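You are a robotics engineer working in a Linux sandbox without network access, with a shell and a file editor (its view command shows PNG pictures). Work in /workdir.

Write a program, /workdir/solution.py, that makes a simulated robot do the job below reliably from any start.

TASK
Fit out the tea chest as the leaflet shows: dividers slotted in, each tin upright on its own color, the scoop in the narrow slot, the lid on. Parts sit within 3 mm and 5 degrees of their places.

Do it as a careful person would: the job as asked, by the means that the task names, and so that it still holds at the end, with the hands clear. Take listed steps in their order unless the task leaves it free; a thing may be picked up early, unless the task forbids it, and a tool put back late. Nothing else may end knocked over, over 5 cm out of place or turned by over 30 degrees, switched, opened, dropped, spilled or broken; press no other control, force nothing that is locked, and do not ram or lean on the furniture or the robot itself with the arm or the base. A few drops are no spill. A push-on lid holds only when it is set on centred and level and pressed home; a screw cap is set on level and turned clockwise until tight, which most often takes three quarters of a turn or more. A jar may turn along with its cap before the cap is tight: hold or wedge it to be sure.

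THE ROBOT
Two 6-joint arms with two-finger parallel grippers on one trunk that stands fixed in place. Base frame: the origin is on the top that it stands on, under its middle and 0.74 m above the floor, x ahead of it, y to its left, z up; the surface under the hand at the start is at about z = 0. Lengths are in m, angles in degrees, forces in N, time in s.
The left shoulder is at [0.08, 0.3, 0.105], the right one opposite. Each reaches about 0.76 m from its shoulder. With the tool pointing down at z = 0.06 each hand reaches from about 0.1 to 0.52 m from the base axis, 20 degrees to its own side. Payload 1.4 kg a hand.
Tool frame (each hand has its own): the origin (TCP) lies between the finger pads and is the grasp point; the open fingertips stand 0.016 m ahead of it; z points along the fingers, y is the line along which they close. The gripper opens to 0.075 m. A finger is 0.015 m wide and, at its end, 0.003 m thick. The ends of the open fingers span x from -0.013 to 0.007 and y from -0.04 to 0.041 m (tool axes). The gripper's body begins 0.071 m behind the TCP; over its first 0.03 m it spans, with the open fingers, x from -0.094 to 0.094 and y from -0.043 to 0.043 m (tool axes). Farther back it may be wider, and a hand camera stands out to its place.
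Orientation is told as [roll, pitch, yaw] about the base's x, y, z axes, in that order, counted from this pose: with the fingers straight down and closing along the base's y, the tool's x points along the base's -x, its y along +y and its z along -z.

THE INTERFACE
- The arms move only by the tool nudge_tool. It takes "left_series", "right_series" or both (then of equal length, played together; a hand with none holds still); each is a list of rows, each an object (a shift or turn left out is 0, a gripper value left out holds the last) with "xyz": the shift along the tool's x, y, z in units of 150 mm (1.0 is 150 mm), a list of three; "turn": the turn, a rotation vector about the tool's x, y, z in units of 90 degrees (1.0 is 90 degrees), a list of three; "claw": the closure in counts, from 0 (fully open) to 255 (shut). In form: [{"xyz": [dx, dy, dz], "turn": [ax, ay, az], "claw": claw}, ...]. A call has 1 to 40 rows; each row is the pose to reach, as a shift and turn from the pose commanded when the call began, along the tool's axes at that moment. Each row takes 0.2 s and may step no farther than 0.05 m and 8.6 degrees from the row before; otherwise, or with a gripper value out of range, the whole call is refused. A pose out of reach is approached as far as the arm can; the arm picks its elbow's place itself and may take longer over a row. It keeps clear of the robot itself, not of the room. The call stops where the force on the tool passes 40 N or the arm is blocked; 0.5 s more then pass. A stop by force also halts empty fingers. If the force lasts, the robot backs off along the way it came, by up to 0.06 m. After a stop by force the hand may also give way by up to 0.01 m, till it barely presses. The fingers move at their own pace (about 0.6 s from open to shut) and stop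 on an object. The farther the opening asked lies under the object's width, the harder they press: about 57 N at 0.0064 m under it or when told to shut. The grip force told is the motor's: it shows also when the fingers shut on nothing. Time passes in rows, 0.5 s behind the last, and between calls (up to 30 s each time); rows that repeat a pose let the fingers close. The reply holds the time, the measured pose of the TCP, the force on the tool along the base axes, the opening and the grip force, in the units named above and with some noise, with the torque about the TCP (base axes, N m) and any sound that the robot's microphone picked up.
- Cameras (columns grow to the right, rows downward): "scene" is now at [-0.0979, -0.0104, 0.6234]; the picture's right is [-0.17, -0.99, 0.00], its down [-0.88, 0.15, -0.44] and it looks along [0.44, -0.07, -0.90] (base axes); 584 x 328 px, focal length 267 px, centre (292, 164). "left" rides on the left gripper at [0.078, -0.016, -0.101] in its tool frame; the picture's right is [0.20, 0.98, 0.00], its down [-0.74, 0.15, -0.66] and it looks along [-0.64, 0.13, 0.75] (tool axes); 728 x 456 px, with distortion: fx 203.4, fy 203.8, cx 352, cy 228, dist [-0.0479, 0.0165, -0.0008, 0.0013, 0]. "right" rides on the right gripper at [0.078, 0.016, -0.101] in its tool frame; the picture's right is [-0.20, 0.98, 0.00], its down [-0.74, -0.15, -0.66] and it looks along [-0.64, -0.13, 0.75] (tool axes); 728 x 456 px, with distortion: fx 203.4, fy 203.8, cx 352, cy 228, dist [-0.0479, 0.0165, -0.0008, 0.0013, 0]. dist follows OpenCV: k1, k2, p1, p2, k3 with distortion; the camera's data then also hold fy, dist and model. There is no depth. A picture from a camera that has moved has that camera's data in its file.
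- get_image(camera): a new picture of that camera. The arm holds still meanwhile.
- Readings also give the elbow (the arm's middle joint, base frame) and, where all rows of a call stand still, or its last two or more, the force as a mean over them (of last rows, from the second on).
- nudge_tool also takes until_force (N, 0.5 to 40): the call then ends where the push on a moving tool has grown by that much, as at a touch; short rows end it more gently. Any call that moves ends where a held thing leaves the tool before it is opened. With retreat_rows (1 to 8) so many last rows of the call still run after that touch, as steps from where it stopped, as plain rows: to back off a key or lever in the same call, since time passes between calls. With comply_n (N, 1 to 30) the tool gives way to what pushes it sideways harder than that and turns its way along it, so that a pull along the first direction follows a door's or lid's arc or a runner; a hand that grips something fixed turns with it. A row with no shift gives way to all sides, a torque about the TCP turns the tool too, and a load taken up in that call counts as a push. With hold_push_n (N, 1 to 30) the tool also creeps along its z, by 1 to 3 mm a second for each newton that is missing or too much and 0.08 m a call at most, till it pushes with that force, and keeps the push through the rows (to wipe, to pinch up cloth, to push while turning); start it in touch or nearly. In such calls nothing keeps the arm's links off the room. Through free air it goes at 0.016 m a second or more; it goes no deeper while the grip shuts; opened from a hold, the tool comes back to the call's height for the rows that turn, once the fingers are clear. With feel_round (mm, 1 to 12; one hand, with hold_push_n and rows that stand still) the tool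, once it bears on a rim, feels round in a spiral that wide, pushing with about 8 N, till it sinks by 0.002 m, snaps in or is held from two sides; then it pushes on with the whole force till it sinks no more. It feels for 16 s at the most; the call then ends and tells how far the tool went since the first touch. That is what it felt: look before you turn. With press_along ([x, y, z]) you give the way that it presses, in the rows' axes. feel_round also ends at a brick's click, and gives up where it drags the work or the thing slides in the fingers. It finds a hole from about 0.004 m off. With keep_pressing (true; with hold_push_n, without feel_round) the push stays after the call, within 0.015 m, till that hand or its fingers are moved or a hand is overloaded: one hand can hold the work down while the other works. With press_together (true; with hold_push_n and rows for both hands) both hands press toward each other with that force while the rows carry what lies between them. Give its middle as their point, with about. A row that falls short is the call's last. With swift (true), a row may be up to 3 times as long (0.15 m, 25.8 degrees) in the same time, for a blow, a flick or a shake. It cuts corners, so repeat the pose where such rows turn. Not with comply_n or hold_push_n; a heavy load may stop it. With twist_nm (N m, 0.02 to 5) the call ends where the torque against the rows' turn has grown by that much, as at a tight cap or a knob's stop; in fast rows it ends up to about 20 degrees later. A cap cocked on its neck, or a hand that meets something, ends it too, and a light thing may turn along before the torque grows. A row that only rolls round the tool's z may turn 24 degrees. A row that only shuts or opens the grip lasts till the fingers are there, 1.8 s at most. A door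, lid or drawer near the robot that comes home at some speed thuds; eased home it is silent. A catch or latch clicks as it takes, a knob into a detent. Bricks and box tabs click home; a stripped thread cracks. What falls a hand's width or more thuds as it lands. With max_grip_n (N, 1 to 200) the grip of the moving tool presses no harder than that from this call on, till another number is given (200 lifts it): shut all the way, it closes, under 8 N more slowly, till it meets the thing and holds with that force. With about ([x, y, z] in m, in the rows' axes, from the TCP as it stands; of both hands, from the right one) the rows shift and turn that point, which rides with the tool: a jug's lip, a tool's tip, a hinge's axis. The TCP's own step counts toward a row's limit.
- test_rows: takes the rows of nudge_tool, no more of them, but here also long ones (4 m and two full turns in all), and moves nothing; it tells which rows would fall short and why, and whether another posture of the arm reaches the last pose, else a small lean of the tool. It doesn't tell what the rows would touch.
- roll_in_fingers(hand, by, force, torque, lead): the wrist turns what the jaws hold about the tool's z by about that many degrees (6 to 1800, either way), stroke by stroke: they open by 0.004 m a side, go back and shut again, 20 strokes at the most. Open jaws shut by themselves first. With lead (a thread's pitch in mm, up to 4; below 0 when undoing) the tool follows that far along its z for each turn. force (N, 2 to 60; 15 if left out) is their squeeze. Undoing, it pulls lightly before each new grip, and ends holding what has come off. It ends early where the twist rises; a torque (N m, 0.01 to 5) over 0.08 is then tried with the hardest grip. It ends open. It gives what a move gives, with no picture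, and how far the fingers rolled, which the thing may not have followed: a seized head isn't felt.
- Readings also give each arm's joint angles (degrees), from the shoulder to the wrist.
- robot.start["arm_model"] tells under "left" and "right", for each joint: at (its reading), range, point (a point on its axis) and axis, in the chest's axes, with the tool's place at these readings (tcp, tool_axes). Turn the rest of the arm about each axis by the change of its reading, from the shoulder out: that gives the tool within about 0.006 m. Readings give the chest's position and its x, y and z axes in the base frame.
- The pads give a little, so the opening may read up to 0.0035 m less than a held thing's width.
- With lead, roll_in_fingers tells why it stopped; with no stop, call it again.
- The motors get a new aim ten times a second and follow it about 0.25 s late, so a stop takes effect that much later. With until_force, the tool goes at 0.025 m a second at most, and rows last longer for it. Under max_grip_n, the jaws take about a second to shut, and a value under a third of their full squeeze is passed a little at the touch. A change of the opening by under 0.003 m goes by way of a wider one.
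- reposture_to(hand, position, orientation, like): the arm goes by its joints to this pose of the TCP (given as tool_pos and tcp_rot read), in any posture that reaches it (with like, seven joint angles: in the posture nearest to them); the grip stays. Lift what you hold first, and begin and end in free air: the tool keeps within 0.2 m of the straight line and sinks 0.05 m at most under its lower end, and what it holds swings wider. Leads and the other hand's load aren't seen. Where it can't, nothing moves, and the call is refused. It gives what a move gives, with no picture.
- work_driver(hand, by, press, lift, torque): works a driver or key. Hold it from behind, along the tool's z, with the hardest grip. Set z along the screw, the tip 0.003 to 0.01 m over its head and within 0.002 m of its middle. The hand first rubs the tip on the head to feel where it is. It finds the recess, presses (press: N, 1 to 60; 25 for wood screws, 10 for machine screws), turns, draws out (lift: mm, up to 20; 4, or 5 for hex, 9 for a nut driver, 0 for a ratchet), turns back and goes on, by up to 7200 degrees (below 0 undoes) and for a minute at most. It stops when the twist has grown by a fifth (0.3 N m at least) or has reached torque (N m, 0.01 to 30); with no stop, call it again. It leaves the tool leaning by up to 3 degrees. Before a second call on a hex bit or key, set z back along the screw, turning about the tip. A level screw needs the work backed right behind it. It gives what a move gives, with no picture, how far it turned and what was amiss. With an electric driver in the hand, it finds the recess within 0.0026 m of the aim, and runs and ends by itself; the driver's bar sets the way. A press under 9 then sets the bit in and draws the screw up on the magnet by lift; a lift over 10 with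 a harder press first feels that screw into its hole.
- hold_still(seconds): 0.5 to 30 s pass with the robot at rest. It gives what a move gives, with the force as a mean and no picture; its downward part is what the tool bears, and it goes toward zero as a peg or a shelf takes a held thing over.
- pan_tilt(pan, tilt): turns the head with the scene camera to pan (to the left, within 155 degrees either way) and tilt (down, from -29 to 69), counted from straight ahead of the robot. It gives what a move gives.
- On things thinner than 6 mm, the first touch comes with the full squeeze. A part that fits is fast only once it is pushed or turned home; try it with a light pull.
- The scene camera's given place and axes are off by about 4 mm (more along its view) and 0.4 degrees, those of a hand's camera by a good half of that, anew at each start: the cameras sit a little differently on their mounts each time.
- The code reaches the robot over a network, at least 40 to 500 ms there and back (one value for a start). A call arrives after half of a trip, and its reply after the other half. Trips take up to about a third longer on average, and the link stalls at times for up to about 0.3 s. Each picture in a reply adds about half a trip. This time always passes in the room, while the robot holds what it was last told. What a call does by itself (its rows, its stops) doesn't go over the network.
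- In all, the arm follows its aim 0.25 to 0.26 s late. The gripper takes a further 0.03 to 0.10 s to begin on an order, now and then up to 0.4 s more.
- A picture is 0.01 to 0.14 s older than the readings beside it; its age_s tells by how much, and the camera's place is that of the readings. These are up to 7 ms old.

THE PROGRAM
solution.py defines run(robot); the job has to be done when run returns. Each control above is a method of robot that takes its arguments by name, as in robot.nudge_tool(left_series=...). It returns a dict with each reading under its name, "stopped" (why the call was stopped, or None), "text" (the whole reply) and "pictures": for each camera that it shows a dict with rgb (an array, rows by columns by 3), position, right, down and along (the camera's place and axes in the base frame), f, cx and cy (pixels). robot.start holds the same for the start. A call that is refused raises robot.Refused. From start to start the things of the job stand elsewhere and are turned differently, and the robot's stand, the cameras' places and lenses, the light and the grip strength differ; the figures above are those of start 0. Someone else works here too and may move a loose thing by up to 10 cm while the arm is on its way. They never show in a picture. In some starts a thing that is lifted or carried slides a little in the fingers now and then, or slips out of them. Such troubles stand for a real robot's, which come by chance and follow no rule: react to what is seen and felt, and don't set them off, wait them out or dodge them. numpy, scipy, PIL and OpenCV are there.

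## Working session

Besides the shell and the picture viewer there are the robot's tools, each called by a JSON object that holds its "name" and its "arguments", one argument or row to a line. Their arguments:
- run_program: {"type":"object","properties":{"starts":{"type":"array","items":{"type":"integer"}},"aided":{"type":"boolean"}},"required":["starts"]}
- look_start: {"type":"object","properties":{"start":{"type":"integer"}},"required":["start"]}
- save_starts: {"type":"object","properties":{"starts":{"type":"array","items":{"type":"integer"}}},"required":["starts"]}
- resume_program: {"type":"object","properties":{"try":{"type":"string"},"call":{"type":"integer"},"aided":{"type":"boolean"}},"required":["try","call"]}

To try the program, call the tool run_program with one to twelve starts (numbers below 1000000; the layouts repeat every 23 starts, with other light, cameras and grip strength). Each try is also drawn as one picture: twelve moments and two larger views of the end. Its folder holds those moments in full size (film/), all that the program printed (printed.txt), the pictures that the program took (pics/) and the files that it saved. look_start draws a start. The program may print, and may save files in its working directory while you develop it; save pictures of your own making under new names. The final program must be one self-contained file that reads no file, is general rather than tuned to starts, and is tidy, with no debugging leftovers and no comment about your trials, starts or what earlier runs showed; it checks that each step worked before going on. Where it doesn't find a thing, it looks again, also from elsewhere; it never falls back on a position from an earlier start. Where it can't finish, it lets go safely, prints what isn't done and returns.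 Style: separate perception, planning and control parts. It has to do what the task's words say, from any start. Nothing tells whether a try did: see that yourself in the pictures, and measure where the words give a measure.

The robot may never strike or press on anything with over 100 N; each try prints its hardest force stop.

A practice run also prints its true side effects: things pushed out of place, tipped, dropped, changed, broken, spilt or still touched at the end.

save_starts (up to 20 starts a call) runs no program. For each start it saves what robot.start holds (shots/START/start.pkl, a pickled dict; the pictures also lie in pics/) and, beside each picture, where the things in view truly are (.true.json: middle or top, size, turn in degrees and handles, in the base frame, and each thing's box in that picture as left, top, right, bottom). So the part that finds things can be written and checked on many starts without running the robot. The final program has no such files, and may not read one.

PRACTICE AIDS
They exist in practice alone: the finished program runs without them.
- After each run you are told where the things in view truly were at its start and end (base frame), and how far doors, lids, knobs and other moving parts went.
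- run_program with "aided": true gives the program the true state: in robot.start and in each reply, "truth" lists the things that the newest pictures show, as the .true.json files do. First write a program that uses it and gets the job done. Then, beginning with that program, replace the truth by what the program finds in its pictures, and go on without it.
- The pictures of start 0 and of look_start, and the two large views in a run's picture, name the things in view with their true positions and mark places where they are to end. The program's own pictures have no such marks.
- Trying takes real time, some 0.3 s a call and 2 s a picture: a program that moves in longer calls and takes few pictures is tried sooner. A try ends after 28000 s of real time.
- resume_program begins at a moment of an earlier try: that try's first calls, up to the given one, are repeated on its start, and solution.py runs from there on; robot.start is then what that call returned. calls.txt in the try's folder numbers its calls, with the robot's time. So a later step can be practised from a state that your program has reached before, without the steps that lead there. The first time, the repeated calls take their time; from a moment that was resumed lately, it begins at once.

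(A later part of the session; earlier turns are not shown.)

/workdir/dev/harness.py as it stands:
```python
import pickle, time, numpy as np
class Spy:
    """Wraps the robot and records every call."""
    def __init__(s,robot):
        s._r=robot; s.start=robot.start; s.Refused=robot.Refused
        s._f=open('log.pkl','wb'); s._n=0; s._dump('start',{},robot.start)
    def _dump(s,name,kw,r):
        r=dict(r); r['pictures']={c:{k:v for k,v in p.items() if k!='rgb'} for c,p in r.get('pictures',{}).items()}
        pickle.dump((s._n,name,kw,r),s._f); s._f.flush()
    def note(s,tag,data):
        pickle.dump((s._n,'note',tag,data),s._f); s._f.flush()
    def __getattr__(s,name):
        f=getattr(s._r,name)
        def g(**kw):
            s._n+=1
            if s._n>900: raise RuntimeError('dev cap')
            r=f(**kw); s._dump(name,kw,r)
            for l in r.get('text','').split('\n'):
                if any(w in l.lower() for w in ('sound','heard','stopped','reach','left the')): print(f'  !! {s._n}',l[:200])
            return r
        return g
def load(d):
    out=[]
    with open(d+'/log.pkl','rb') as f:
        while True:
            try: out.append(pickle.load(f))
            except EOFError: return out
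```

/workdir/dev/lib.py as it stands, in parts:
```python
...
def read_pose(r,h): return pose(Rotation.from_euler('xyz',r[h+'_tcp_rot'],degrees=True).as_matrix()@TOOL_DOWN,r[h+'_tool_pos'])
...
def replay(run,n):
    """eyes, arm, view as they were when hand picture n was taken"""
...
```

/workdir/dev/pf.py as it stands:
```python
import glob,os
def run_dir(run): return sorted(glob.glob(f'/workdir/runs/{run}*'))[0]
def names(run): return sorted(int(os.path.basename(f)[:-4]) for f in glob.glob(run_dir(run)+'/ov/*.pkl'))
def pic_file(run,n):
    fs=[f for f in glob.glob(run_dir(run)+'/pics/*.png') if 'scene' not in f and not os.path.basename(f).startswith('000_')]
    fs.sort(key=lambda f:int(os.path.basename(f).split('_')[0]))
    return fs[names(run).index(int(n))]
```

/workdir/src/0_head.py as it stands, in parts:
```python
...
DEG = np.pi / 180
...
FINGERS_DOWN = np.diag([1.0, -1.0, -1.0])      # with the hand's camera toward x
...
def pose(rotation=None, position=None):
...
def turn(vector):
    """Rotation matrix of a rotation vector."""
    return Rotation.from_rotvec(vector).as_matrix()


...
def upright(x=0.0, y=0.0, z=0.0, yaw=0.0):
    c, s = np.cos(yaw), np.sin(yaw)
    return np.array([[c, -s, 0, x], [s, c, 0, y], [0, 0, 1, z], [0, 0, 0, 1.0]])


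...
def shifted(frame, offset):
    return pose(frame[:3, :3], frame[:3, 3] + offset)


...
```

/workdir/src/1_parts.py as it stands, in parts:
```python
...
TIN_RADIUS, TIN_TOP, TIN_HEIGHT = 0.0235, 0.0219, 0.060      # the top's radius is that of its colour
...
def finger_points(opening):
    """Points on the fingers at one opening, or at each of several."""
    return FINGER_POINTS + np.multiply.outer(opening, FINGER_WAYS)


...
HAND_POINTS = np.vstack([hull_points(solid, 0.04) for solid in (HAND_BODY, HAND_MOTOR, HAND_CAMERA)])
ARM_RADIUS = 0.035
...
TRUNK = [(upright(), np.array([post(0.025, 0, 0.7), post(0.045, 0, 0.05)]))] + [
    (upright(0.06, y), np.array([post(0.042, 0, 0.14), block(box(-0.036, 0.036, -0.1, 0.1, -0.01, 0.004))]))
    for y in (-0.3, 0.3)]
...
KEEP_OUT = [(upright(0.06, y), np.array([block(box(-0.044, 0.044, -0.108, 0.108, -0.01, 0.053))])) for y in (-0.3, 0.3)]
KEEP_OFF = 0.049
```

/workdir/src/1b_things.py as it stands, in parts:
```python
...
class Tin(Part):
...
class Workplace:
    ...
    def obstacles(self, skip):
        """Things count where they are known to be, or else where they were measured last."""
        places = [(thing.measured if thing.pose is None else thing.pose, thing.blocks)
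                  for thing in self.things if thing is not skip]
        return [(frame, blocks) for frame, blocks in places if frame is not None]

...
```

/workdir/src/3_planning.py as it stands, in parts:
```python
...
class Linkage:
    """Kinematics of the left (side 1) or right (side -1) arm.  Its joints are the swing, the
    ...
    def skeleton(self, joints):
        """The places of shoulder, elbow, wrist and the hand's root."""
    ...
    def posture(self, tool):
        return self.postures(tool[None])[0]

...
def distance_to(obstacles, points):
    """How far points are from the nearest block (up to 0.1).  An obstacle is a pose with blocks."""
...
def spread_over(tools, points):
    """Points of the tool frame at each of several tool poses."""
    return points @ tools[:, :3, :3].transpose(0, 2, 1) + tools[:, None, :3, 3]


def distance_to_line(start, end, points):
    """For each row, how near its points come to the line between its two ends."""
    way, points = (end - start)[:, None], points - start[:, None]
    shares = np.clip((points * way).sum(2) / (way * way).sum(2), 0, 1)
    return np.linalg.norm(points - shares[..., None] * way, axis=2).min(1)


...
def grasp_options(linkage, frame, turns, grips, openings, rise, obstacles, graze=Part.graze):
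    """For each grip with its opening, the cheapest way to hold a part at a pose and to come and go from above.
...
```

```bash
cd /workdir/runs; awk '/== scoop/{s=1} s' 057_start344/trace.txt | cut -c1-150 | head -32; echo; grep -n -E "^==|plan|SETBACK|!!|merit|CLIP|find" 057_start342/trace.txt | cut -c1-170 | tail -42
```

```text
== scoop
  plan scoop -1  4.86
    [266] scoop r0 sup 0.98 n 146 d [-5.4  2.   1. ] [ 2.8  1.2 -2.1]
      free vs standing [-0.3  0.6  1. ] [2.7 1.2 0. ]
    [268] scoop r0 sup 0.87 n 117 d [ 0.5 -0.5  0.1] [-0.   0.4  0.2]
      free vs standing [-0.1  0.   0.1] [-0.   0.4 -0. ]
    [271] scoop r0 sup 0.94 n 46 d [ 1.3 -0.2 -0.6] [ 0.1  0.6 -0.3]
      free vs standing [-0.1 -0.1 -0.6] [ 0.1  0.6 -0.1]
  width 0.013 held vs plan [-1.3 -0.8  0.3] [ 0.2 -0.2  0.2] [58. 31. 87. 59.  5. 55.]
  plan scoop -1  5.87
  seat [ -6.  14. 110.  51.  -2. -14.]
    [274] held 0.79 n 40 | 0.79 n 40 [-0. -0.  0.] [ 0.  -0.1 -0. ] | 0.85 n 43 [-0.1 -0.   0.9] [ 0.   0.8 -0. ]
    [274] chest r0 sup 0.80 n 323 d [-0.1  1.2 -0.9] [0.  0.3 0.1]
    [276] held 0.44 n 22 | 0.69 n 34 [-0.2 -0.   0.1] [ 0.  -2.3 -0. ] | 0.87 n 41 [ 0.4  0.  -5.5] [-0.   0.5  0. ]
     MOVED 1.6
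    [276] chest r0 sup 0.76 n 283 d [-0.7 -0.1 -1.2] [0.  0.9 0. ]
    [278] held 0.59 n 28 | 0.85 n 40 [-0.3  0.   0. ] [-0.  -2.1  0. ] | 0.77 n 37 [-0.3  0.   1.3] [-0.  -0.8  0. ]
    [278] chest r0 sup 0.82 n 249 d [ 0.1  0.2 -0.8] [ 0.1 -0.   0. ]
   line [ 0.35 -0.86 -0.13] [-0.27  0.67 -0.1 ] top 0.8 chest [ 352.6 -278.1] 8.1
    [280] held 0.36 n 17 | 0.85 n 40 [-0.1  0.   0. ] [-0.  -4.7  0. ] | 0.91 n 43 [-0.3 -0.   1.2] [ 0.  -3.6  0. ]
     MOVED 1
    [280] chest r0 sup 0.81 n 189 d [-0.  -0.9  0.4] [ 0.2  0.1 -0.2]
   sink 20 [ 0.9   0.57 -1.57] [-0.36 -4.22 -0.09] top 4.0 chest [ 352.7 -279.2] 7.9
    [282] held 0.24 n 11 | 0.74 n 35 [0.7 0.  0.2] [-0.  -5.5  0. ] | 0.90 n 44 [-0.2  0.   6. ] [-0.   0.6  0. ]
     MOVED 1
    [282] chest r0 sup 0.74 n 148 d [-1.2  1.4 -1.3] [0.1 0.  0.4]
   sink 1 [ 2.01 -0.64  3.93] [-0.01 -5.88 -0.31] top 11.6 chest [ 351.5 -278.1] 8.2
    [284] held 0.74 n 35 | 0.80 n 38 [ 0.  -0.  -0.2] [ 0.   2.1 -0. ] | 0.84 n 40 [ 0.2  0.  -1.9] [-0.  1. -0.]
    [284] chest r0 sup 0.80 n 334 d [-0.9 -0.1 -1.4] [-0.   0.  -0.2]
    [286] held 0.70 n 33 | 0.70 n 33 [ 0. -0. -0.] [ 0.   0.6 -0. ] | 0.90 n 44 [-0.9 -0.   7.2] [ 0.   5.5 -0. ]
    [286] chest r0 sup 0.81 n 304 d [ 0.8  0.2 -1.8] [ 0.  -0.1  0.1]
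   line [-0.05  0.57  0.35] [-0.02 -0.01 -0.22] top 0.4 chest [ 351.4 -277.9] 8.1

281:  plan yellow tin 1  14.81
285:  width 0.0454 held vs plan [0.2 0.4 0.1] [-0.  -0.  -0.1] [-43.  10. 121.   1.   3.   2.]
286:  plan yellow tin 1  9.92
348:  plan yellow tin -1  18.37
353:  plan yellow tin 1  19.7
374:  width 0.0454 held vs plan [0. 0. 0.] [0. 0. 0.] [-81.  52.  57.  23.  -1.  -1.]
375:  plan yellow tin 1  9.84
377:  path merit [2, 2, 2, 2, 2, 2, 2, 2, 3, 3, 3, 3, 3, 3, 3, 3, 3, 3, 3, 3, 3, 3, 3, 2, 2, 2, 2, 1, 2, 2, 2] [-81.  52.  47.  33.  -1.  -1.] [-78.  51.  43.  36.  12.  
457:  plan yellow tin 1  19.16
470:  width 0.0456 held vs plan [0. 0. 0.] [0. 0. 0.] [-81.  52.  57.  22.  -0.  -1.]
471:  plan yellow tin 1  9.75
515:  SETBACK a place is out of the left arm's reach
517:  plan yellow tin -1  6.64
521:  width 0.0454 held vs plan [ 0.4 -0.4 -1.2] [-0.4  0.1 -0. ] [ 19.  22.  98.  70. -10.  48.]
522:  plan yellow tin -1 relay 20.29
524:  plan yellow tin 1  15.27
528:  width 0.0454 held vs plan [ 0.9  0.3 -1.9] [ 0.4 -0.4 -0.3] [-75.  23. 108.   1.  -0.   0.]
529:  plan yellow tin 1  11.39
575:  plan yellow tin -1  17.35
579:  plan yellow tin 1  19.17
584:  SETBACK the yellow tin isn't where it was
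588:    [417] fallen yellow tin sup 0.79 n 63 merit 39 [ 173. -323.   37.] 90 False
589:  plan yellow tin 1  18.32
604:  width 0.0454 held vs plan [0. 0. 0.] [0. 0. 0.] [-78.  55.  52.  26.  12.  11.]
605:  plan yellow tin 1  10.0
607:  path merit [2, 3, 3, 3, 3, 3, 3, 3, 3, 3, 3, 3, 3, 3, 3, 3, 3, 3, 3, 3, 3, 3, 3, 2, 3, 3, 3, 2, 3, 3, 3] [-78.  55.  41.  36.  12.  11.] [-78.  52.  42.  36.  12.  
629:  SETBACK a place is out of the left arm's reach
631:  plan yellow tin -1  7.65
635:  width 0.0456 held vs plan [-0.1 -0.3  0.3] [-0.6 -0.3  0. ] [ 41.  -9. 127.  62.  -1.  -4.]
636:  plan yellow tin -1 relay 37.37
638:  plan yellow tin 1  17.37
643:  width 0.0456 held vs plan [-0.1  0.5 -2.3] [ 0.2 -0.1 -0.4] [-61.  25. 106.   1.  -1.  -0.]
644:  plan yellow tin 1  15.17
691:== scoop
692:  plan scoop -1  5.77
696:  plan scoop -1  5.72
703:  width 0.013 held vs plan [-0.  -1.  -0.3] [ 0.  -0.1  0.3] [61. 36. 79. 64. -0. 81.]
704:  plan scoop -1  6.77
731:== lid
732:  plan lid -1  3.91
738:  width 0.0228 held vs plan [ 0.4 -0.3  1.2] [ 0.1 -0.1  0. ] [-44.  40.  64.  54.  -9. -22.]
739:  plan lid -1  2.86
```

View /workdir/runs/057_start346/film.png

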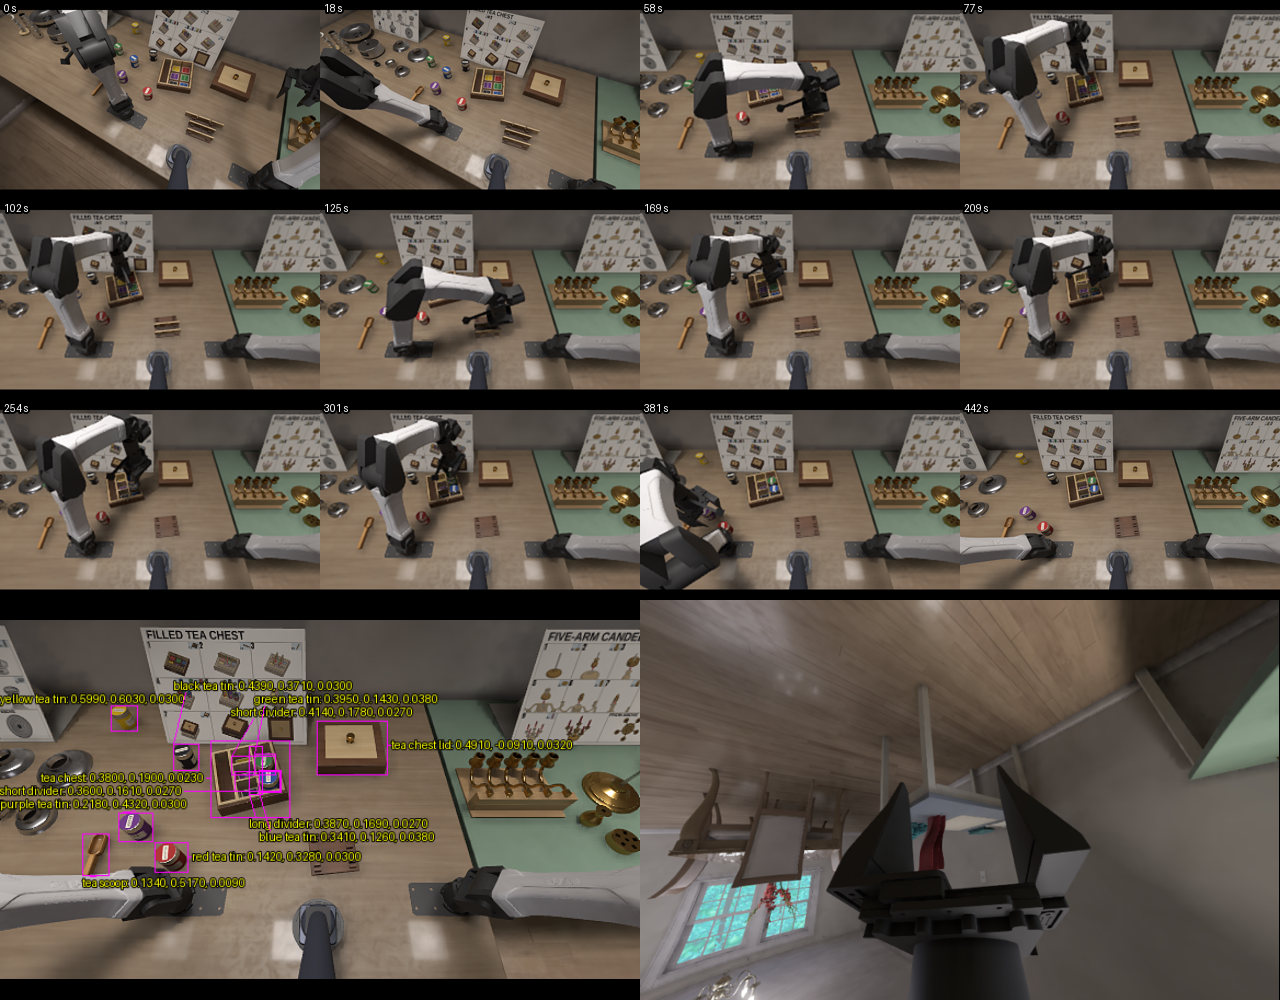

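```bash
cd /workdir/runs; awk '/== scoop/{s=1} s' 057_start344/trace.txt | cut -c1-150 | sed -n '33,90p' | grep -v "chest r0"; cd ../dev; grep -n "KEEP_OFF\|KEEP_OUT\|^TRUNK\|ARM_RADIUS\|HAND_POINTS =" -A1 ../src/1_parts.py; cat > t101.py <<'E'
from lib import *
import harness
L=harness.load(run_dir('057_start346')); nom=Linkage(1)
for n,name,kw,r in L:
    if 135<=n<=160 and 'left_tool_pos' in r: print(n,name,r['left_tool_pos'],r['left_tcp_rot'],np.degrees(nom.posture(read_pose(r,'left'))).round(),r['left_width'],'REACH' if 'out of reach' in r['text'] else '')
E
python3 t101.py
```

```text
    [288] held 0.82 n 39 | 0.82 n 39 [-0.  -0.   0.1] [ 0.   0.3 -0. ] | 0.92 n 45 [-0.7 -0.   4.2] [ 0.   4.3 -0. ]
   sink 20 [ 0.62  0.44 -0.54] [-0.2   0.11 -0.27] top -0.4 chest [ 351.2 -278.2] 8.1
    [290] held 0.36 n 17 | 0.74 n 36 [0.2 0.  0.2] [-0.  -4.6  0. ] | 0.94 n 47 [-0.9 -0.   5.4] [0.  0.4 0. ]
     MOVED 1
   sink 1 [-1.88  0.56  3.84] [-0.1  -3.46 -0.33] top 8.4 chest [ 351.4 -277.5] 8.1
    [292] held 0.58 n 28 | 0.64 n 27 [0.2 0.  0.2] [-0.  -2.1  0. ] | 0.92 n 46 [-1.   0.   5.3] [-0.   4.1  0. ]
   centre [-1.81  0.07  2.86] [-0.21 -3.47 -0.39] top 7.4 chest [ 351.4 -277.3] 8.2
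    [294] held 0.50 n 24 | 0.70 n 29 [-0.3  0.   0.1] [-0. -3.  0.] | 0.92 n 46 [-1.   0.   5.3] [-0.   3.3  0. ]
   centre [-1.91  0.03  2.9 ] [-0.14 -2.89 -0.39] top 6.7 chest [ 351.5 -277.5] 8.1
    [296] held 0.54 n 26 | 0.70 n 28 [-0.2  0.   0.1] [-0.  -3.1  0. ] | 0.95 n 39 [-1.1  0.   5.8] [-0.   3.8  0. ]
   centre [-1.96 -0.02  2.88] [-0.21 -2.87 -0.38] top 6.7 chest [ 351.4 -277.4] 8.1
    [298] held 0.48 n 23 | 0.73 n 32 [0.2 0.  0.1] [-0.  -2.8  0. ] | 0.90 n 45 [-1.   0.   5.3] [-0.   3.1  0. ]
   centre [-2.02 -0.06  2.83] [-0.19 -2.73 -0.36] top 6.4 chest [ 351.4 -277.2] 8.2
    [300] held 0.36 n 17 | 0.72 n 28 [-0.2  0.   0.1] [-0.  -3.6  0. ] | 1.00 n 29 [-1.1  0.   5.5] [-0.   2.6  0. ]
     MOVED 1
   centre [-1.11 -0.1   2.75] [-0.12 -5.8  -0.36] top 10.4 chest [ 351.3 -277.2] 8.1
    [302] held 0.64 n 25 | 0.69 n 27 [-0.1  0.   0.1] [-0.   0.3  0. ] | 0.96 n 27 [-0.8  0.   5.4] [-0.   5.9  0. ]
   centre [-1.17 -0.25  2.68] [-0.1  -5.6  -0.35] top 10.0 chest [ 350.1 -277.1] 8.1
    [304] held 0.74 n 25 | 0.74 n 26 [-0.2  0.   0.1] [-0.   0.4  0. ] | 0.96 n 27 [-0.7  0.   5. ] [-0.   5.7  0. ]
   centre [-1.17 -0.29  2.82] [-0.22 -5.58 -0.33] top 10.2 chest [ 349.4 -277. ] 8.1
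    [306] held 0.74 n 23 | 0.71 n 22 [-0.1  0.   0.1] [-0.   0.3 -0. ] | 0.96 n 26 [-0.7  0.   4.8] [-0.   5.3  0. ]
   centre [-1.17 -0.41  2.93] [-0.45 -5.57 -0.34] top 10.3 chest [ 349.  -276.7] 8.2
  !! 307 right hand out of reach, approached as far as the arm can: row 1 (row 1: the arm can't take that pose from this posture; short by 0.0 m and 3
  SETBACK the right arm was stopped: out of reach
  plan scoop -1  9.51
    [312] scoop within sup 0.68 n 86 [-2.14  0.18 -0.04] [-0. -0. -1.]
  RECHECK [-2.14  0.18 -0.04] [-0.01 -0.01 -1.02]
== lid
  plan lid -1  0.39
    [316] lid r0 sup 0.96 n 247 d [ 0.5  3.8 -1.1] [ 0.6  0.  -2.1]
    [318] lid r0 sup 0.98 n 243 d [-0.2  0.6 -0.4] [0.3 0.1 0.1]
    [321] lid r0 sup 0.99 n 227 d [ 0.5  0.  -0.8] [ 0.3 -0.1 -0.1]
  width 0.0227 held vs plan [ 2.7 -0.1 -1. ] [0.  0.7 0. ] [-33.  37.  69.  66.   4.  27.]
  plan lid -1  0.03
  seat [  7.   7. 101.  64.  -5. -32.]
  viewpoints [np.float64(0.24), np.float64(0.24), np.float64(0.32)] 23
  path merit [21, 16, 5, 28, 0, 0, 1, 0, 1, 14, 1, 1, 1, 1, 1, 1, 1, 1, 1, 1, 1, 1, 1, 16, 7, 34, 0, 16, 5, 28, 0] [-33.  38.  57.  77.   4.  27.] [-1
  check 0.98 160 0.0009
    [326] held 0.99 n 226 | 0.99 n 225 [ 0.   0.  -0.1] [-0.  0. -0.] | 0.99 n 225 [ 0.   0.  -0.1] [-0.  0. -0.]
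    [328] held 0.99 n 226 | 0.99 n 225 [ 0.  0. -0.] [-0.  0. -0.] | 0.99 n 225 [ 0.   0.  -0.1] [-0.  0. -0.]
   corners [16. 21. 22. 15.]
    [331] held 0.99 n 227 | 0.99 n 227 [ 0.  0. -0.] [-0.  0. -0.] | 0.99 n 227 [ 0. -0. -0.] [-0.  0. -0.]
   hover [-4.33 -5.4   0.26] [ 2.63 -2.62 -0.09] top 8.7 chest [ 355.7 -276.5] 9.1
   stage [-4.85 -4.94  9.67] [ 2.67 -2.52 -0.1 ] top 18.0 chest [ 355.7 -276.5] 9.1
   stage [0.16 2.17 8.38] [ 2.38 -2.54 -0.07] top 16.3 chest [ 355.7 -276.5] 9.1
367:HAND_POINTS = np.vstack([hull_points(solid, 0.04) for solid in (HAND_BODY, HAND_MOTOR, HAND_CAMERA)])
368:ARM_RADIUS = 0.035
369-
--
380:TRUNK = [(upright(), np.array([post(0.025, 0, 0.7), post(0.045, 0, 0.05)]))] + [
381-    (upright(0.06, y), np.array([post(0.042, 0, 0.14), block(box(-0.036, 0.036, -0.1, 0.1, -0.01, 0.004))]))
--
384:KEEP_OUT = [(upright(0.06, y), np.array([block(box(-0.044, 0.044, -0.108, 0.108, -0.01, 0.053))])) for y in (-0.3, 0.3)]
385:KEEP_OFF = 0.049
135 nudge_tool [0.1967, 0.2688, 0.1021] [-3.7, -9.3, -58.0] [-14. -27. 129.  73.   9.  44.] 0.0684 
137 nudge_tool [0.159, 0.3146, 0.1103] [-1.8, 2.7, -36.4] [ -5. -28. 129.  82.   0.  32.] 0.0684 REACH
138 nudge_tool [0.1583, 0.3153, 0.1098] [-1.9, 2.9, -35.8] [ -4. -28. 130.  82.   0.  31.] 0.0724 
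139 nudge_tool [0.1573, 0.3154, 0.1104] [-1.8, 2.8, -35.8] [ -4. -28. 130.  82.   0.  31.] 0.0724 REACH
140 nudge_tool [0.1572, 0.3152, 0.1106] [-1.7, 2.7, -35.7] [ -4. -28. 130.  82.   0.  31.] 0.075 
141 nudge_tool [0.1575, 0.3135, 0.1227] [1.6, -2.5, -36.0] [ -5. -34. 128.  83.  -0.  31.] 0.075 
142 reposture_to [0.1584, 0.3134, 0.1316] [4.4, -7.5, -36.1] [ -5. -39. 128.  82.   0.  31.] 0.075 
143 nudge_tool [0.1575, 0.331, 0.1172] [1.8, 7.0, 62.0] [ 33. -24. 127.  84.   2. -29.] 0.068 REACH
144 nudge_tool [0.1567, 0.3308, 0.1168] [1.8, 7.0, 62.2] [ 33. -24. 127.  84.   2. -29.] 0.0721 
145 nudge_tool [0.1555, 0.3292, 0.1196] [1.5, 6.5, 61.9] [ 33. -25. 127.  85.   2. -29.] 0.0721 REACH
146 nudge_tool [0.1557, 0.3289, 0.1201] [1.2, 6.2, 61.9] [ 33. -25. 127.  85.   2. -29.] 0.075 
147 nudge_tool [0.1548, 0.3281, 0.1249] [-0.3, 3.3, 61.7] [ 32. -29. 126.  85.   2. -29.] 0.075 
148 reposture_to [0.1555, 0.3293, 0.1338] [-3.0, -2.0, 62.2] [ 32. -34. 126.  85.   2. -30.] 0.075 
149 nudge_tool [0.1582, 0.325, 0.1174] [-0.1, 13.5, -27.3] [ -4. -19. 126.  86.  -5.  23.] 0.068 REACH
150 nudge_tool [0.1583, 0.3252, 0.1174] [-0.1, 13.6, -27.4] [ -4. -19. 126.  86.  -5.  23.] 0.0721 
151 nudge_tool [0.1602, 0.3258, 0.1279] [2.6, 7.4, -27.5] [ -4. -25. 125.  86.  -5.  23.] 0.0721 
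152 reposture_to [0.1608, 0.3257, 0.137] [4.8, 1.9, -27.2] [ -4. -30. 124.  85.  -5.  23.] 0.0721 
153 nudge_tool [0.1574, 0.3294, 0.1156] [1.7, 7.0, 61.8] [ 32. -24. 127.  84.   2. -29.] 0.068 REACH
154 nudge_tool [0.1573, 0.3293, 0.1155] [1.7, 7.1, 61.9] [ 32. -24. 127.  84.   2. -29.] 0.0721 
155 nudge_tool [0.1575, 0.3289, 0.1258] [-1.3, 1.3, 61.7] [ 32. -30. 127.  84.   2. -30.] 0.0721 
156 reposture_to [0.1576, 0.3298, 0.1346] [-4.1, -3.9, 62.1] [ 32. -35. 126.  84.   2. -30.] 0.0721 
157 nudge_tool [0.1577, 0.3253, 0.1182] [-0.1, 13.5, -27.2] [ -4. -19. 125.  86.  -5.  23.] 0.068 REACH
158 nudge_tool [0.1568, 0.3252, 0.1178] [-0.1, 13.8, -27.5] [ -4. -19. 126.  86.  -5.  23.] 0.0721 
159 nudge_tool [0.1577, 0.327, 0.1293] [2.2, 10.8, -27.9] [ -5. -22. 124.  87.  -6.  23.] 0.0721 
160 reposture_to [0.1586, 0.3268, 0.138] [4.4, 5.3, -27.4] [ -5. -27. 123.  87.  -6.  23.] 0.0721 
```

```bash
cd /workdir/runs; for r in $(ls -d 04[4-9]* 05[0-7]*); do s=${r##*start}; if [ $((s%23)) = 20 ] && [ -f $r/trace.txt ]; then echo "## $r"; awk '/== yellow/{s=1} /== scoop/{s=0} s' $r/trace.txt | grep -E "plan|SETBACK|PLACED|seat" | cut -c1-100 | sed -E 's/ +/ /g; s/held vs plan.*\] \[/[/' | head -9; fi; done; sed -n '281,347p' 057_start342/trace.txt | grep -v -E "held 0|chest r0" | cut -c1-140
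```

```text
## 047_start204
 plan yellow tin -1 10.89
 width 0.0454 [ 39. 40. 67. 71. 6. -111.]
 plan yellow tin -1 11.04
 seat [ 8. -25. 138. 72. 4. -33.]
 PLACED [ 0.82 -0.9 -0.41] [-0.19 0.08 -0.01]
## 050_start227
## 053_start319
 plan yellow tin 1 13.76
 width 0.0454 [-43. 10. 121. 1. 2. 2.]
 plan yellow tin 1 9.73
 seat [-78. 50. 57. 26. 12. 11.]
 SETBACK a place is out of the left arm's reach
 plan yellow tin 1 15.34
 width 0.0454 [-75. 23. 106. 3. 0. 0.]
 plan yellow tin 1 11.37
 seat [-81. 53. 54. 26. -2. -1.]
## 057_start342
 plan yellow tin 1 14.81
 width 0.0454 [-43. 10. 121. 1. 3. 2.]
 plan yellow tin 1 9.92
 seat [-78. 51. 56. 26. 12. 11.]
 PLACED [-1.28 -2.92 0.02] [-0.01 0.21 0.02]
 plan yellow tin -1 18.37
 plan yellow tin 1 19.7
 width 0.0454 [-81. 52. 57. 23. -1. -1.]
 plan yellow tin 1 9.84
  plan yellow tin 1  14.81
    [221] yellow tin r0 sup 0.89 n 85 d [-5.2  4.4  2.3] [0.1 0.2 0. ]
    [223] yellow tin r0 sup 0.86 n 82 d [0.2 0.9 0.2] [0.3 0.1 0. ]
    [226] yellow tin r0 sup 0.73 n 47 d [ 0.1 -0.9  0.1] [0.3 0.3 0. ]
  width 0.0454 held vs plan [0.2 0.4 0.1] [-0.  -0.  -0.1] [-43.  10. 121.   1.   3.   2.]
  plan yellow tin 1  9.92
  seat [-78.  51.  56.  26.  12.  11.]
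   line [ 0.35  2.12 -5.21] [0.47 0.02 0.04] top -5.0 chest [ 231.1 -315.9] -3.8
   line [ 3.54  2.68 -3.3 ] [ 0.83 -0.82  0.15] top -2.8 chest [ 231.2 -316.7] -4.0
   line [ 0.96  0.22 -2.48] [ 0.31 -0.06  0.08] top -2.4 chest [ 231.1 -316.7] -3.9
   sink 30 [ 0.03 -0.96  0.12] [-0.1   0.52  0.12] top 0.3 chest [ 231.1 -315.8] -3.9
   sink 1 [ 1.69  4.25 -1.39] [ 3.42 -1.59 -1.71] top 0.1 chest [ 231.3 -314.5] -2.3
   centre [-0.3  -3.31  6.51] [-0.39  0.05 -0.22] top 6.7 chest [ 229.7 -316.2] -4.0
   centre [3.72 1.64 0.27] [ 0.47 -0.64 -0.42] top 0.6 chest [ 228.5 -320. ] -3.9
   centre [2.09 0.57 0.04] [ 0.32 -0.63  0.1 ] top 0.3 chest [ 227.9 -320.5] -4.2
   centre [1.7  0.15 0.32] [ 0.41 -0.77  0.26] top 0.7 chest [ 228.2 -322. ] -4.6
   centre [ 1.74  0.18 -0.11] [ 0.62 -0.93  0.37] top 0.3 chest [ 228.1 -323. ] -4.6
   centre [ 1.62 -0.1   0.04] [ 0.49 -0.99  0.6 ] top 0.5 chest [ 228.  -323.5] -4.5
   centre [1.78 0.11 0.08] [ 0.63 -1.37  0.89] top 0.7 chest [ 227.8 -324.2] -4.6
   centre [ 1.92  0.82 -0.41] [ 1.21 -1.72  0.69] top 0.4 chest [ 228.  -324.1] -4.4
    [260] yellow tin within sup 0.93 n 54 [-1.14 -2.87  0.04] [-0.   0.1  0. ]
    [260] blue tin within sup 1.00 n 32 [-0.04  0.1   0.12] [ 0.  -0.1 -0. ]
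    [260] green tin within sup 0.91 n 52 [0.14 0.5  0.35] [-0.1 -0.1  0. ]
    [260] red tin within sup 0.97 n 37 [-0.03 -0.03  0.13] [ 0.1 -0.   0. ]
    [260] black tin within sup 0.98 n 53 [ 0.52 -0.15 -0.36] [ 0.  0. -0.]
    [260] purple tin within sup 0.85 n 51 [-0.75  0.15  0.23] [ 0. -0. -0.]
    [260] yellow tin within sup 0.91 n 53 [-1.28 -2.92  0.02] [-0.   0.2  0. ]
  PLACED [-1.28 -2.92  0.02] [-0.01  0.21  0.02]
```

```bash
cd /workdir/dev; cat > t102.py <<'E'
from lib import *
import harness
eyes,arm,v=replay('057_start346',136); w=eyes.workplace
tin=[t for t in w.tins if t.colour=='red'][0]; tin.pose=upright(0.142,0.328)
obs=w.obstacles(tin)
def parts(link,j,opening):
    tools=link.tools(j[None]); sh,el,wr,root=link.skeleton(j[None]); f,b=spread_over(tools,finger_points(opening)),spread_over(tools,HAND_POINTS)
    return np.array([distance_to(TRUNK,b).min(),distance_to(TRUNK,f).min(),distance_to_line(sh,el,b)[0]-ARM_RADIUS,distance_to_line(sh,el,f)[0]-KEEP_OFF,distance_to(KEEP_OUT,np.hstack([f,b])).min()])*1000
nom=Linkage(1)
L=harness.load(run_dir('057_start346'))
for n,name,kw,r in L:
    if 135<=n<=160 and 'out of reach' in r.get('text',''): print(n,parts(nom,nom.posture(read_pose(r,'left')),r['left_width']).round(1))
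print(np.degrees(eyes.arms[1].calibration.state[:6]),eyes.arms[1].linkage.base)
for side in (1,-1):
    link=eyes.arms[side].linkage; link.barred=[]
    for tilt in range(-48,61,6):
        g=upright(0,0,TIN_HEIGHT-0.009)@pose(turn(tilt*DEG*Y)@FINGERS_DOWN)@pose(position=-0.008*Z)
        out=[]
        for yaw in tin.turns:
            c,T=grasp_options(link,tin.pose,[yaw],g[None],[0.068],0.045,obs)[0]
            if np.isfinite(c):
                j=link.posture(T); jh=link.posture(shifted(T,0.045*Z)); out.append((round(c,1),np.degrees(j).round().tolist(),np.minimum(parts(link,j,0.068),parts(link,jh,0.068)).round().tolist()))
        for o in sorted(out)[:3]: print(side,tilt,o)
E
python3 t102.py
```

```text
137 [45.  25.6 17.4  1.8 50.3]
139 [44.3 23.7 16.6 -0.4 49.2]
143 [55.1 30.5 16.9  3.9 52.9]
145 [55.  27.1 16.9  0.4 54. ]
149 [59.  29.9  7.5  3.  57.7]
153 [53.1 29.4 17.   3.  51.3]
157 [59.3 29.5  7.6  2.5 58.2]
[-0.333 -0.854  0.377 -2.972 -0.718  0.83 ] [0.049 0.299 0.103]
```

```bash
cd /workdir/dev; cat > t103.py <<'E'
from lib import *
nom=Linkage(1); R=Linkage(-1)
def best(link,frame,xs,zs,tilts,opening,rise,leans=(0,)):
    grips=np.array([upright(x,0,z)@pose(turn(l*DEG*X))@pose(turn(t*DEG*Y)@FINGERS_DOWN)@pose(position=-0.008*Z) for x in xs for z in zs for t in tilts for l in leans])
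    keys=[(x,z,t,l) for x in xs for z in zs for t in tilts for l in leans]
    o=grasp_options(link,frame,Tin.turns,grips,[opening]*len(grips),rise,[])
    i=int(np.argmin([g.cost for g in o])); return o[i].cost,keys[i],np.degrees(link.posture(o[i].tool)).round()
T=range(-12,49,6)
for ang in (0,20,45):
  for name,kw in dict(base=([0],[0.051],T,0.068,0.045),off=([0.007,-0.007],[0.051],T,0.068,0.045),narrow=([0],[0.051],T,0.057,0.045),low_rise=([0],[0.051],T,0.068,0.025),neg=([0],[0.051],range(-30,0,3),0.068,0.045),deep=([0],[0.04,0.03],range(-30,12,3),0.068,0.045),
     allx=([0.007,-0.007],[0.051,0.056],range(-30,12,3),0.058,0.025),lean=([0],[0.051],range(-18,12,3),0.068,0.045,(-10,10))).items():
    for r in np.arange(0.06,0.13,0.003):
        c,k,j=best(nom,upright(0.06+r*np.cos(ang*DEG),0.3+r*np.sin(ang*DEG)),*kw)
        if np.isfinite(c): print(ang,name,'r',round(r,3),round(c,1),k,j); break
for t in range(-60,61,6):
    print(t,best(R,upright(0.142,0.328),[0],[0.051],[t],0.068,0.045)[::2]) if np.isfinite(best(R,upright(0.142,0.328),[0],[0.051],[t],0.068,0.045)[0]) else None
E
python3 t103.py
```

```text
0 base r 0.102 4.1 (0, 0.051, -6, 0) [-17. -24. 140.  70.  -3.  28.]
0 off r 0.102 3.9 (-0.007, 0.051, 0, 0) [-15. -29. 141.  68.  -0.  30.]
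0 narrow r 0.102 4.1 (0, 0.051, -6, 0) [-17. -24. 140.  70.  -3.  28.]
0 low_rise r 0.102 3.5 (0, 0.051, -6, 0) [-17. -24. 140.  70.  -3.  28.]
0 neg r 0.102 4.1 (0, 0.051, -6, 0) [-17. -24. 140.  70.  -3.  28.]
0 deep r 0.102 3.3 (0, 0.03, -30, 0) [-33.   1. 138.  69. -13.  23.]
0 allx r 0.093 4.4 (-0.007, 0.051, -27, 0) [ 35.  -5. 136.  74.  11. -23.]
0 lean r 0.099 5.4 (0, 0.051, -6, -10) [  8. -19. 137.  72.  -4. -38.]
20 base r 0.102 4.5 (0, 0.051, -12, 0) [ -2. -19. 138.  71.  -6.  28.]
20 off r 0.096 5.3 (-0.007, 0.051, -12, 0) [ -4. -18. 138.  71.  -5.  26.]
20 narrow r 0.099 4.7 (0, 0.051, -12, 0) [ -2. -19. 139.  71.  -6.  27.]
20 low_rise r 0.102 3.1 (0, 0.051, -12, 0) [ -2. -19. 138.  71.  -6.  28.]
20 neg r 0.102 4.5 (0, 0.051, -12, 0) [ -2. -19. 138.  71.  -6.  28.]
20 deep r 0.099 4.4 (0, 0.03, -24, 0) [ 49.  -5. 139.  68.  10. -24.]
20 allx r 0.093 3.8 (-0.007, 0.051, -18, 0) [ 49. -14. 138.  72.   8. -25.]
20 lean r 0.093 5.7 (0, 0.051, -3, 10) [ 18. -23. 139.  72.   7.  33.]
45 base r 0.102 4.1 (0, 0.051, -6, 0) [ 28. -24. 140.  70.  -3.  28.]
45 off r 0.102 3.9 (-0.007, 0.051, 0, 0) [ 30. -29. 141.  68.  -0.  30.]
45 narrow r 0.102 4.1 (0, 0.051, -6, 0) [ 28. -24. 140.  70.  -3.  28.]
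45 low_rise r 0.102 3.5 (0, 0.051, -6, 0) [ 28. -24. 140.  70.  -3.  28.]
45 neg r 0.102 4.1 (0, 0.051, -6, 0) [ 28. -24. 140.  70.  -3.  28.]
45 deep r 0.102 3.3 (0, 0.03, -30, 0) [ 12.   1. 138.  69. -13.  23.]
45 allx r 0.093 4.4 (-0.007, 0.051, -27, 0) [ 10.  -5. 136.  74. -11.  23.]
45 lean r 0.099 5.4 (0, 0.051, -6, 10) [ 37. -19. 137.  72.   4.  38.]
```

```bash
cd /workdir; ls; wc -l src/*; grep -n "def locate_held" -A70 src/2b_eyes*
```

```text
dev
pics
runs
shots
solution.py
src
start0
view
   117 src/0_head.py
   385 src/1_parts.py
   347 src/1b_things.py
   264 src/2_perception.py
   420 src/2b_eyes.py
   343 src/3_planning.py
   394 src/4_control.py
   344 src/5_job.py
  2614 total
394:    def locate_held(self, arm, view):
395-        """Looks whether the part has swung between the pads or slid along them, and if so
396-        measures it anew.  It takes clearer signs to believe in a slide."""
397-        part, chest = arm.part, self.workplace.chest
398-        before, pads = arm.tool @ arm.held, arm.tool @ pose(position=0.006 * Z)
399-        walls = None if chest.pose is None else (chest.pose, chest.walls)
400-
401-        def best_fit(give, starts):
402-            return max((fit_shape(view, part.shape, before, give, (4, 2.5, 1.5, 1.5), pads,
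403-                                  np.array([x, 0, z, 0, pitch * DEG, 0]), walls=walls)
404-                        for x, z, pitch in starts), key=merit)
405-
406-        fit = fit_shape(view, part.shape, before, 0.05 * part.give, (1.5,), pads, walls=walls)
407-        tries = 1 if fit.support > 0.7 else 12 if fit.support > 0.35 else None
408-        options = [(best_fit(part.give * [0.08, 1, 0.08, 1, 1, 1], SWINGS[:tries]), 1),
409-                   (best_fit(part.give, SLIDES[:tries]), 1.6)]
410-        print(f"    [{view.name}] held {fit.support:.2f} n {fit.points}", *[f"| {o.support:.2f} n {o.points} {((inverse(pads) @ o.pose @ inverse(before) @ pads)[:3, 3] * 1000).round(1)} {np.degrees(turn_of(inverse(pads) @ o.pose @ inverse(before) @ pads)).round(1)}" for o, _ in options])  #DBG
411-        for option, doubt in options:
412-            if option.points > fit.points + 9 * doubt and option.support > fit.support + 0.1 * doubt \
413-                    and view.apart(part.shape, fit.pose, option.pose) > part.jitter * doubt:
414-                fit, arm.held = option, inverse(arm.tool) @ option.pose
415-                print("     MOVED", doubt)  #DBG
416-        free = options[-1][0]
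417-        if free.support > max(0.45, fit.support - 0.05):
418-            arm.held = blend(arm.held, inverse(arm.tool) @ free.pose, part.trust)
419-        part.pose = arm.tool @ arm.held
420-        return fit.support > 0.25
```

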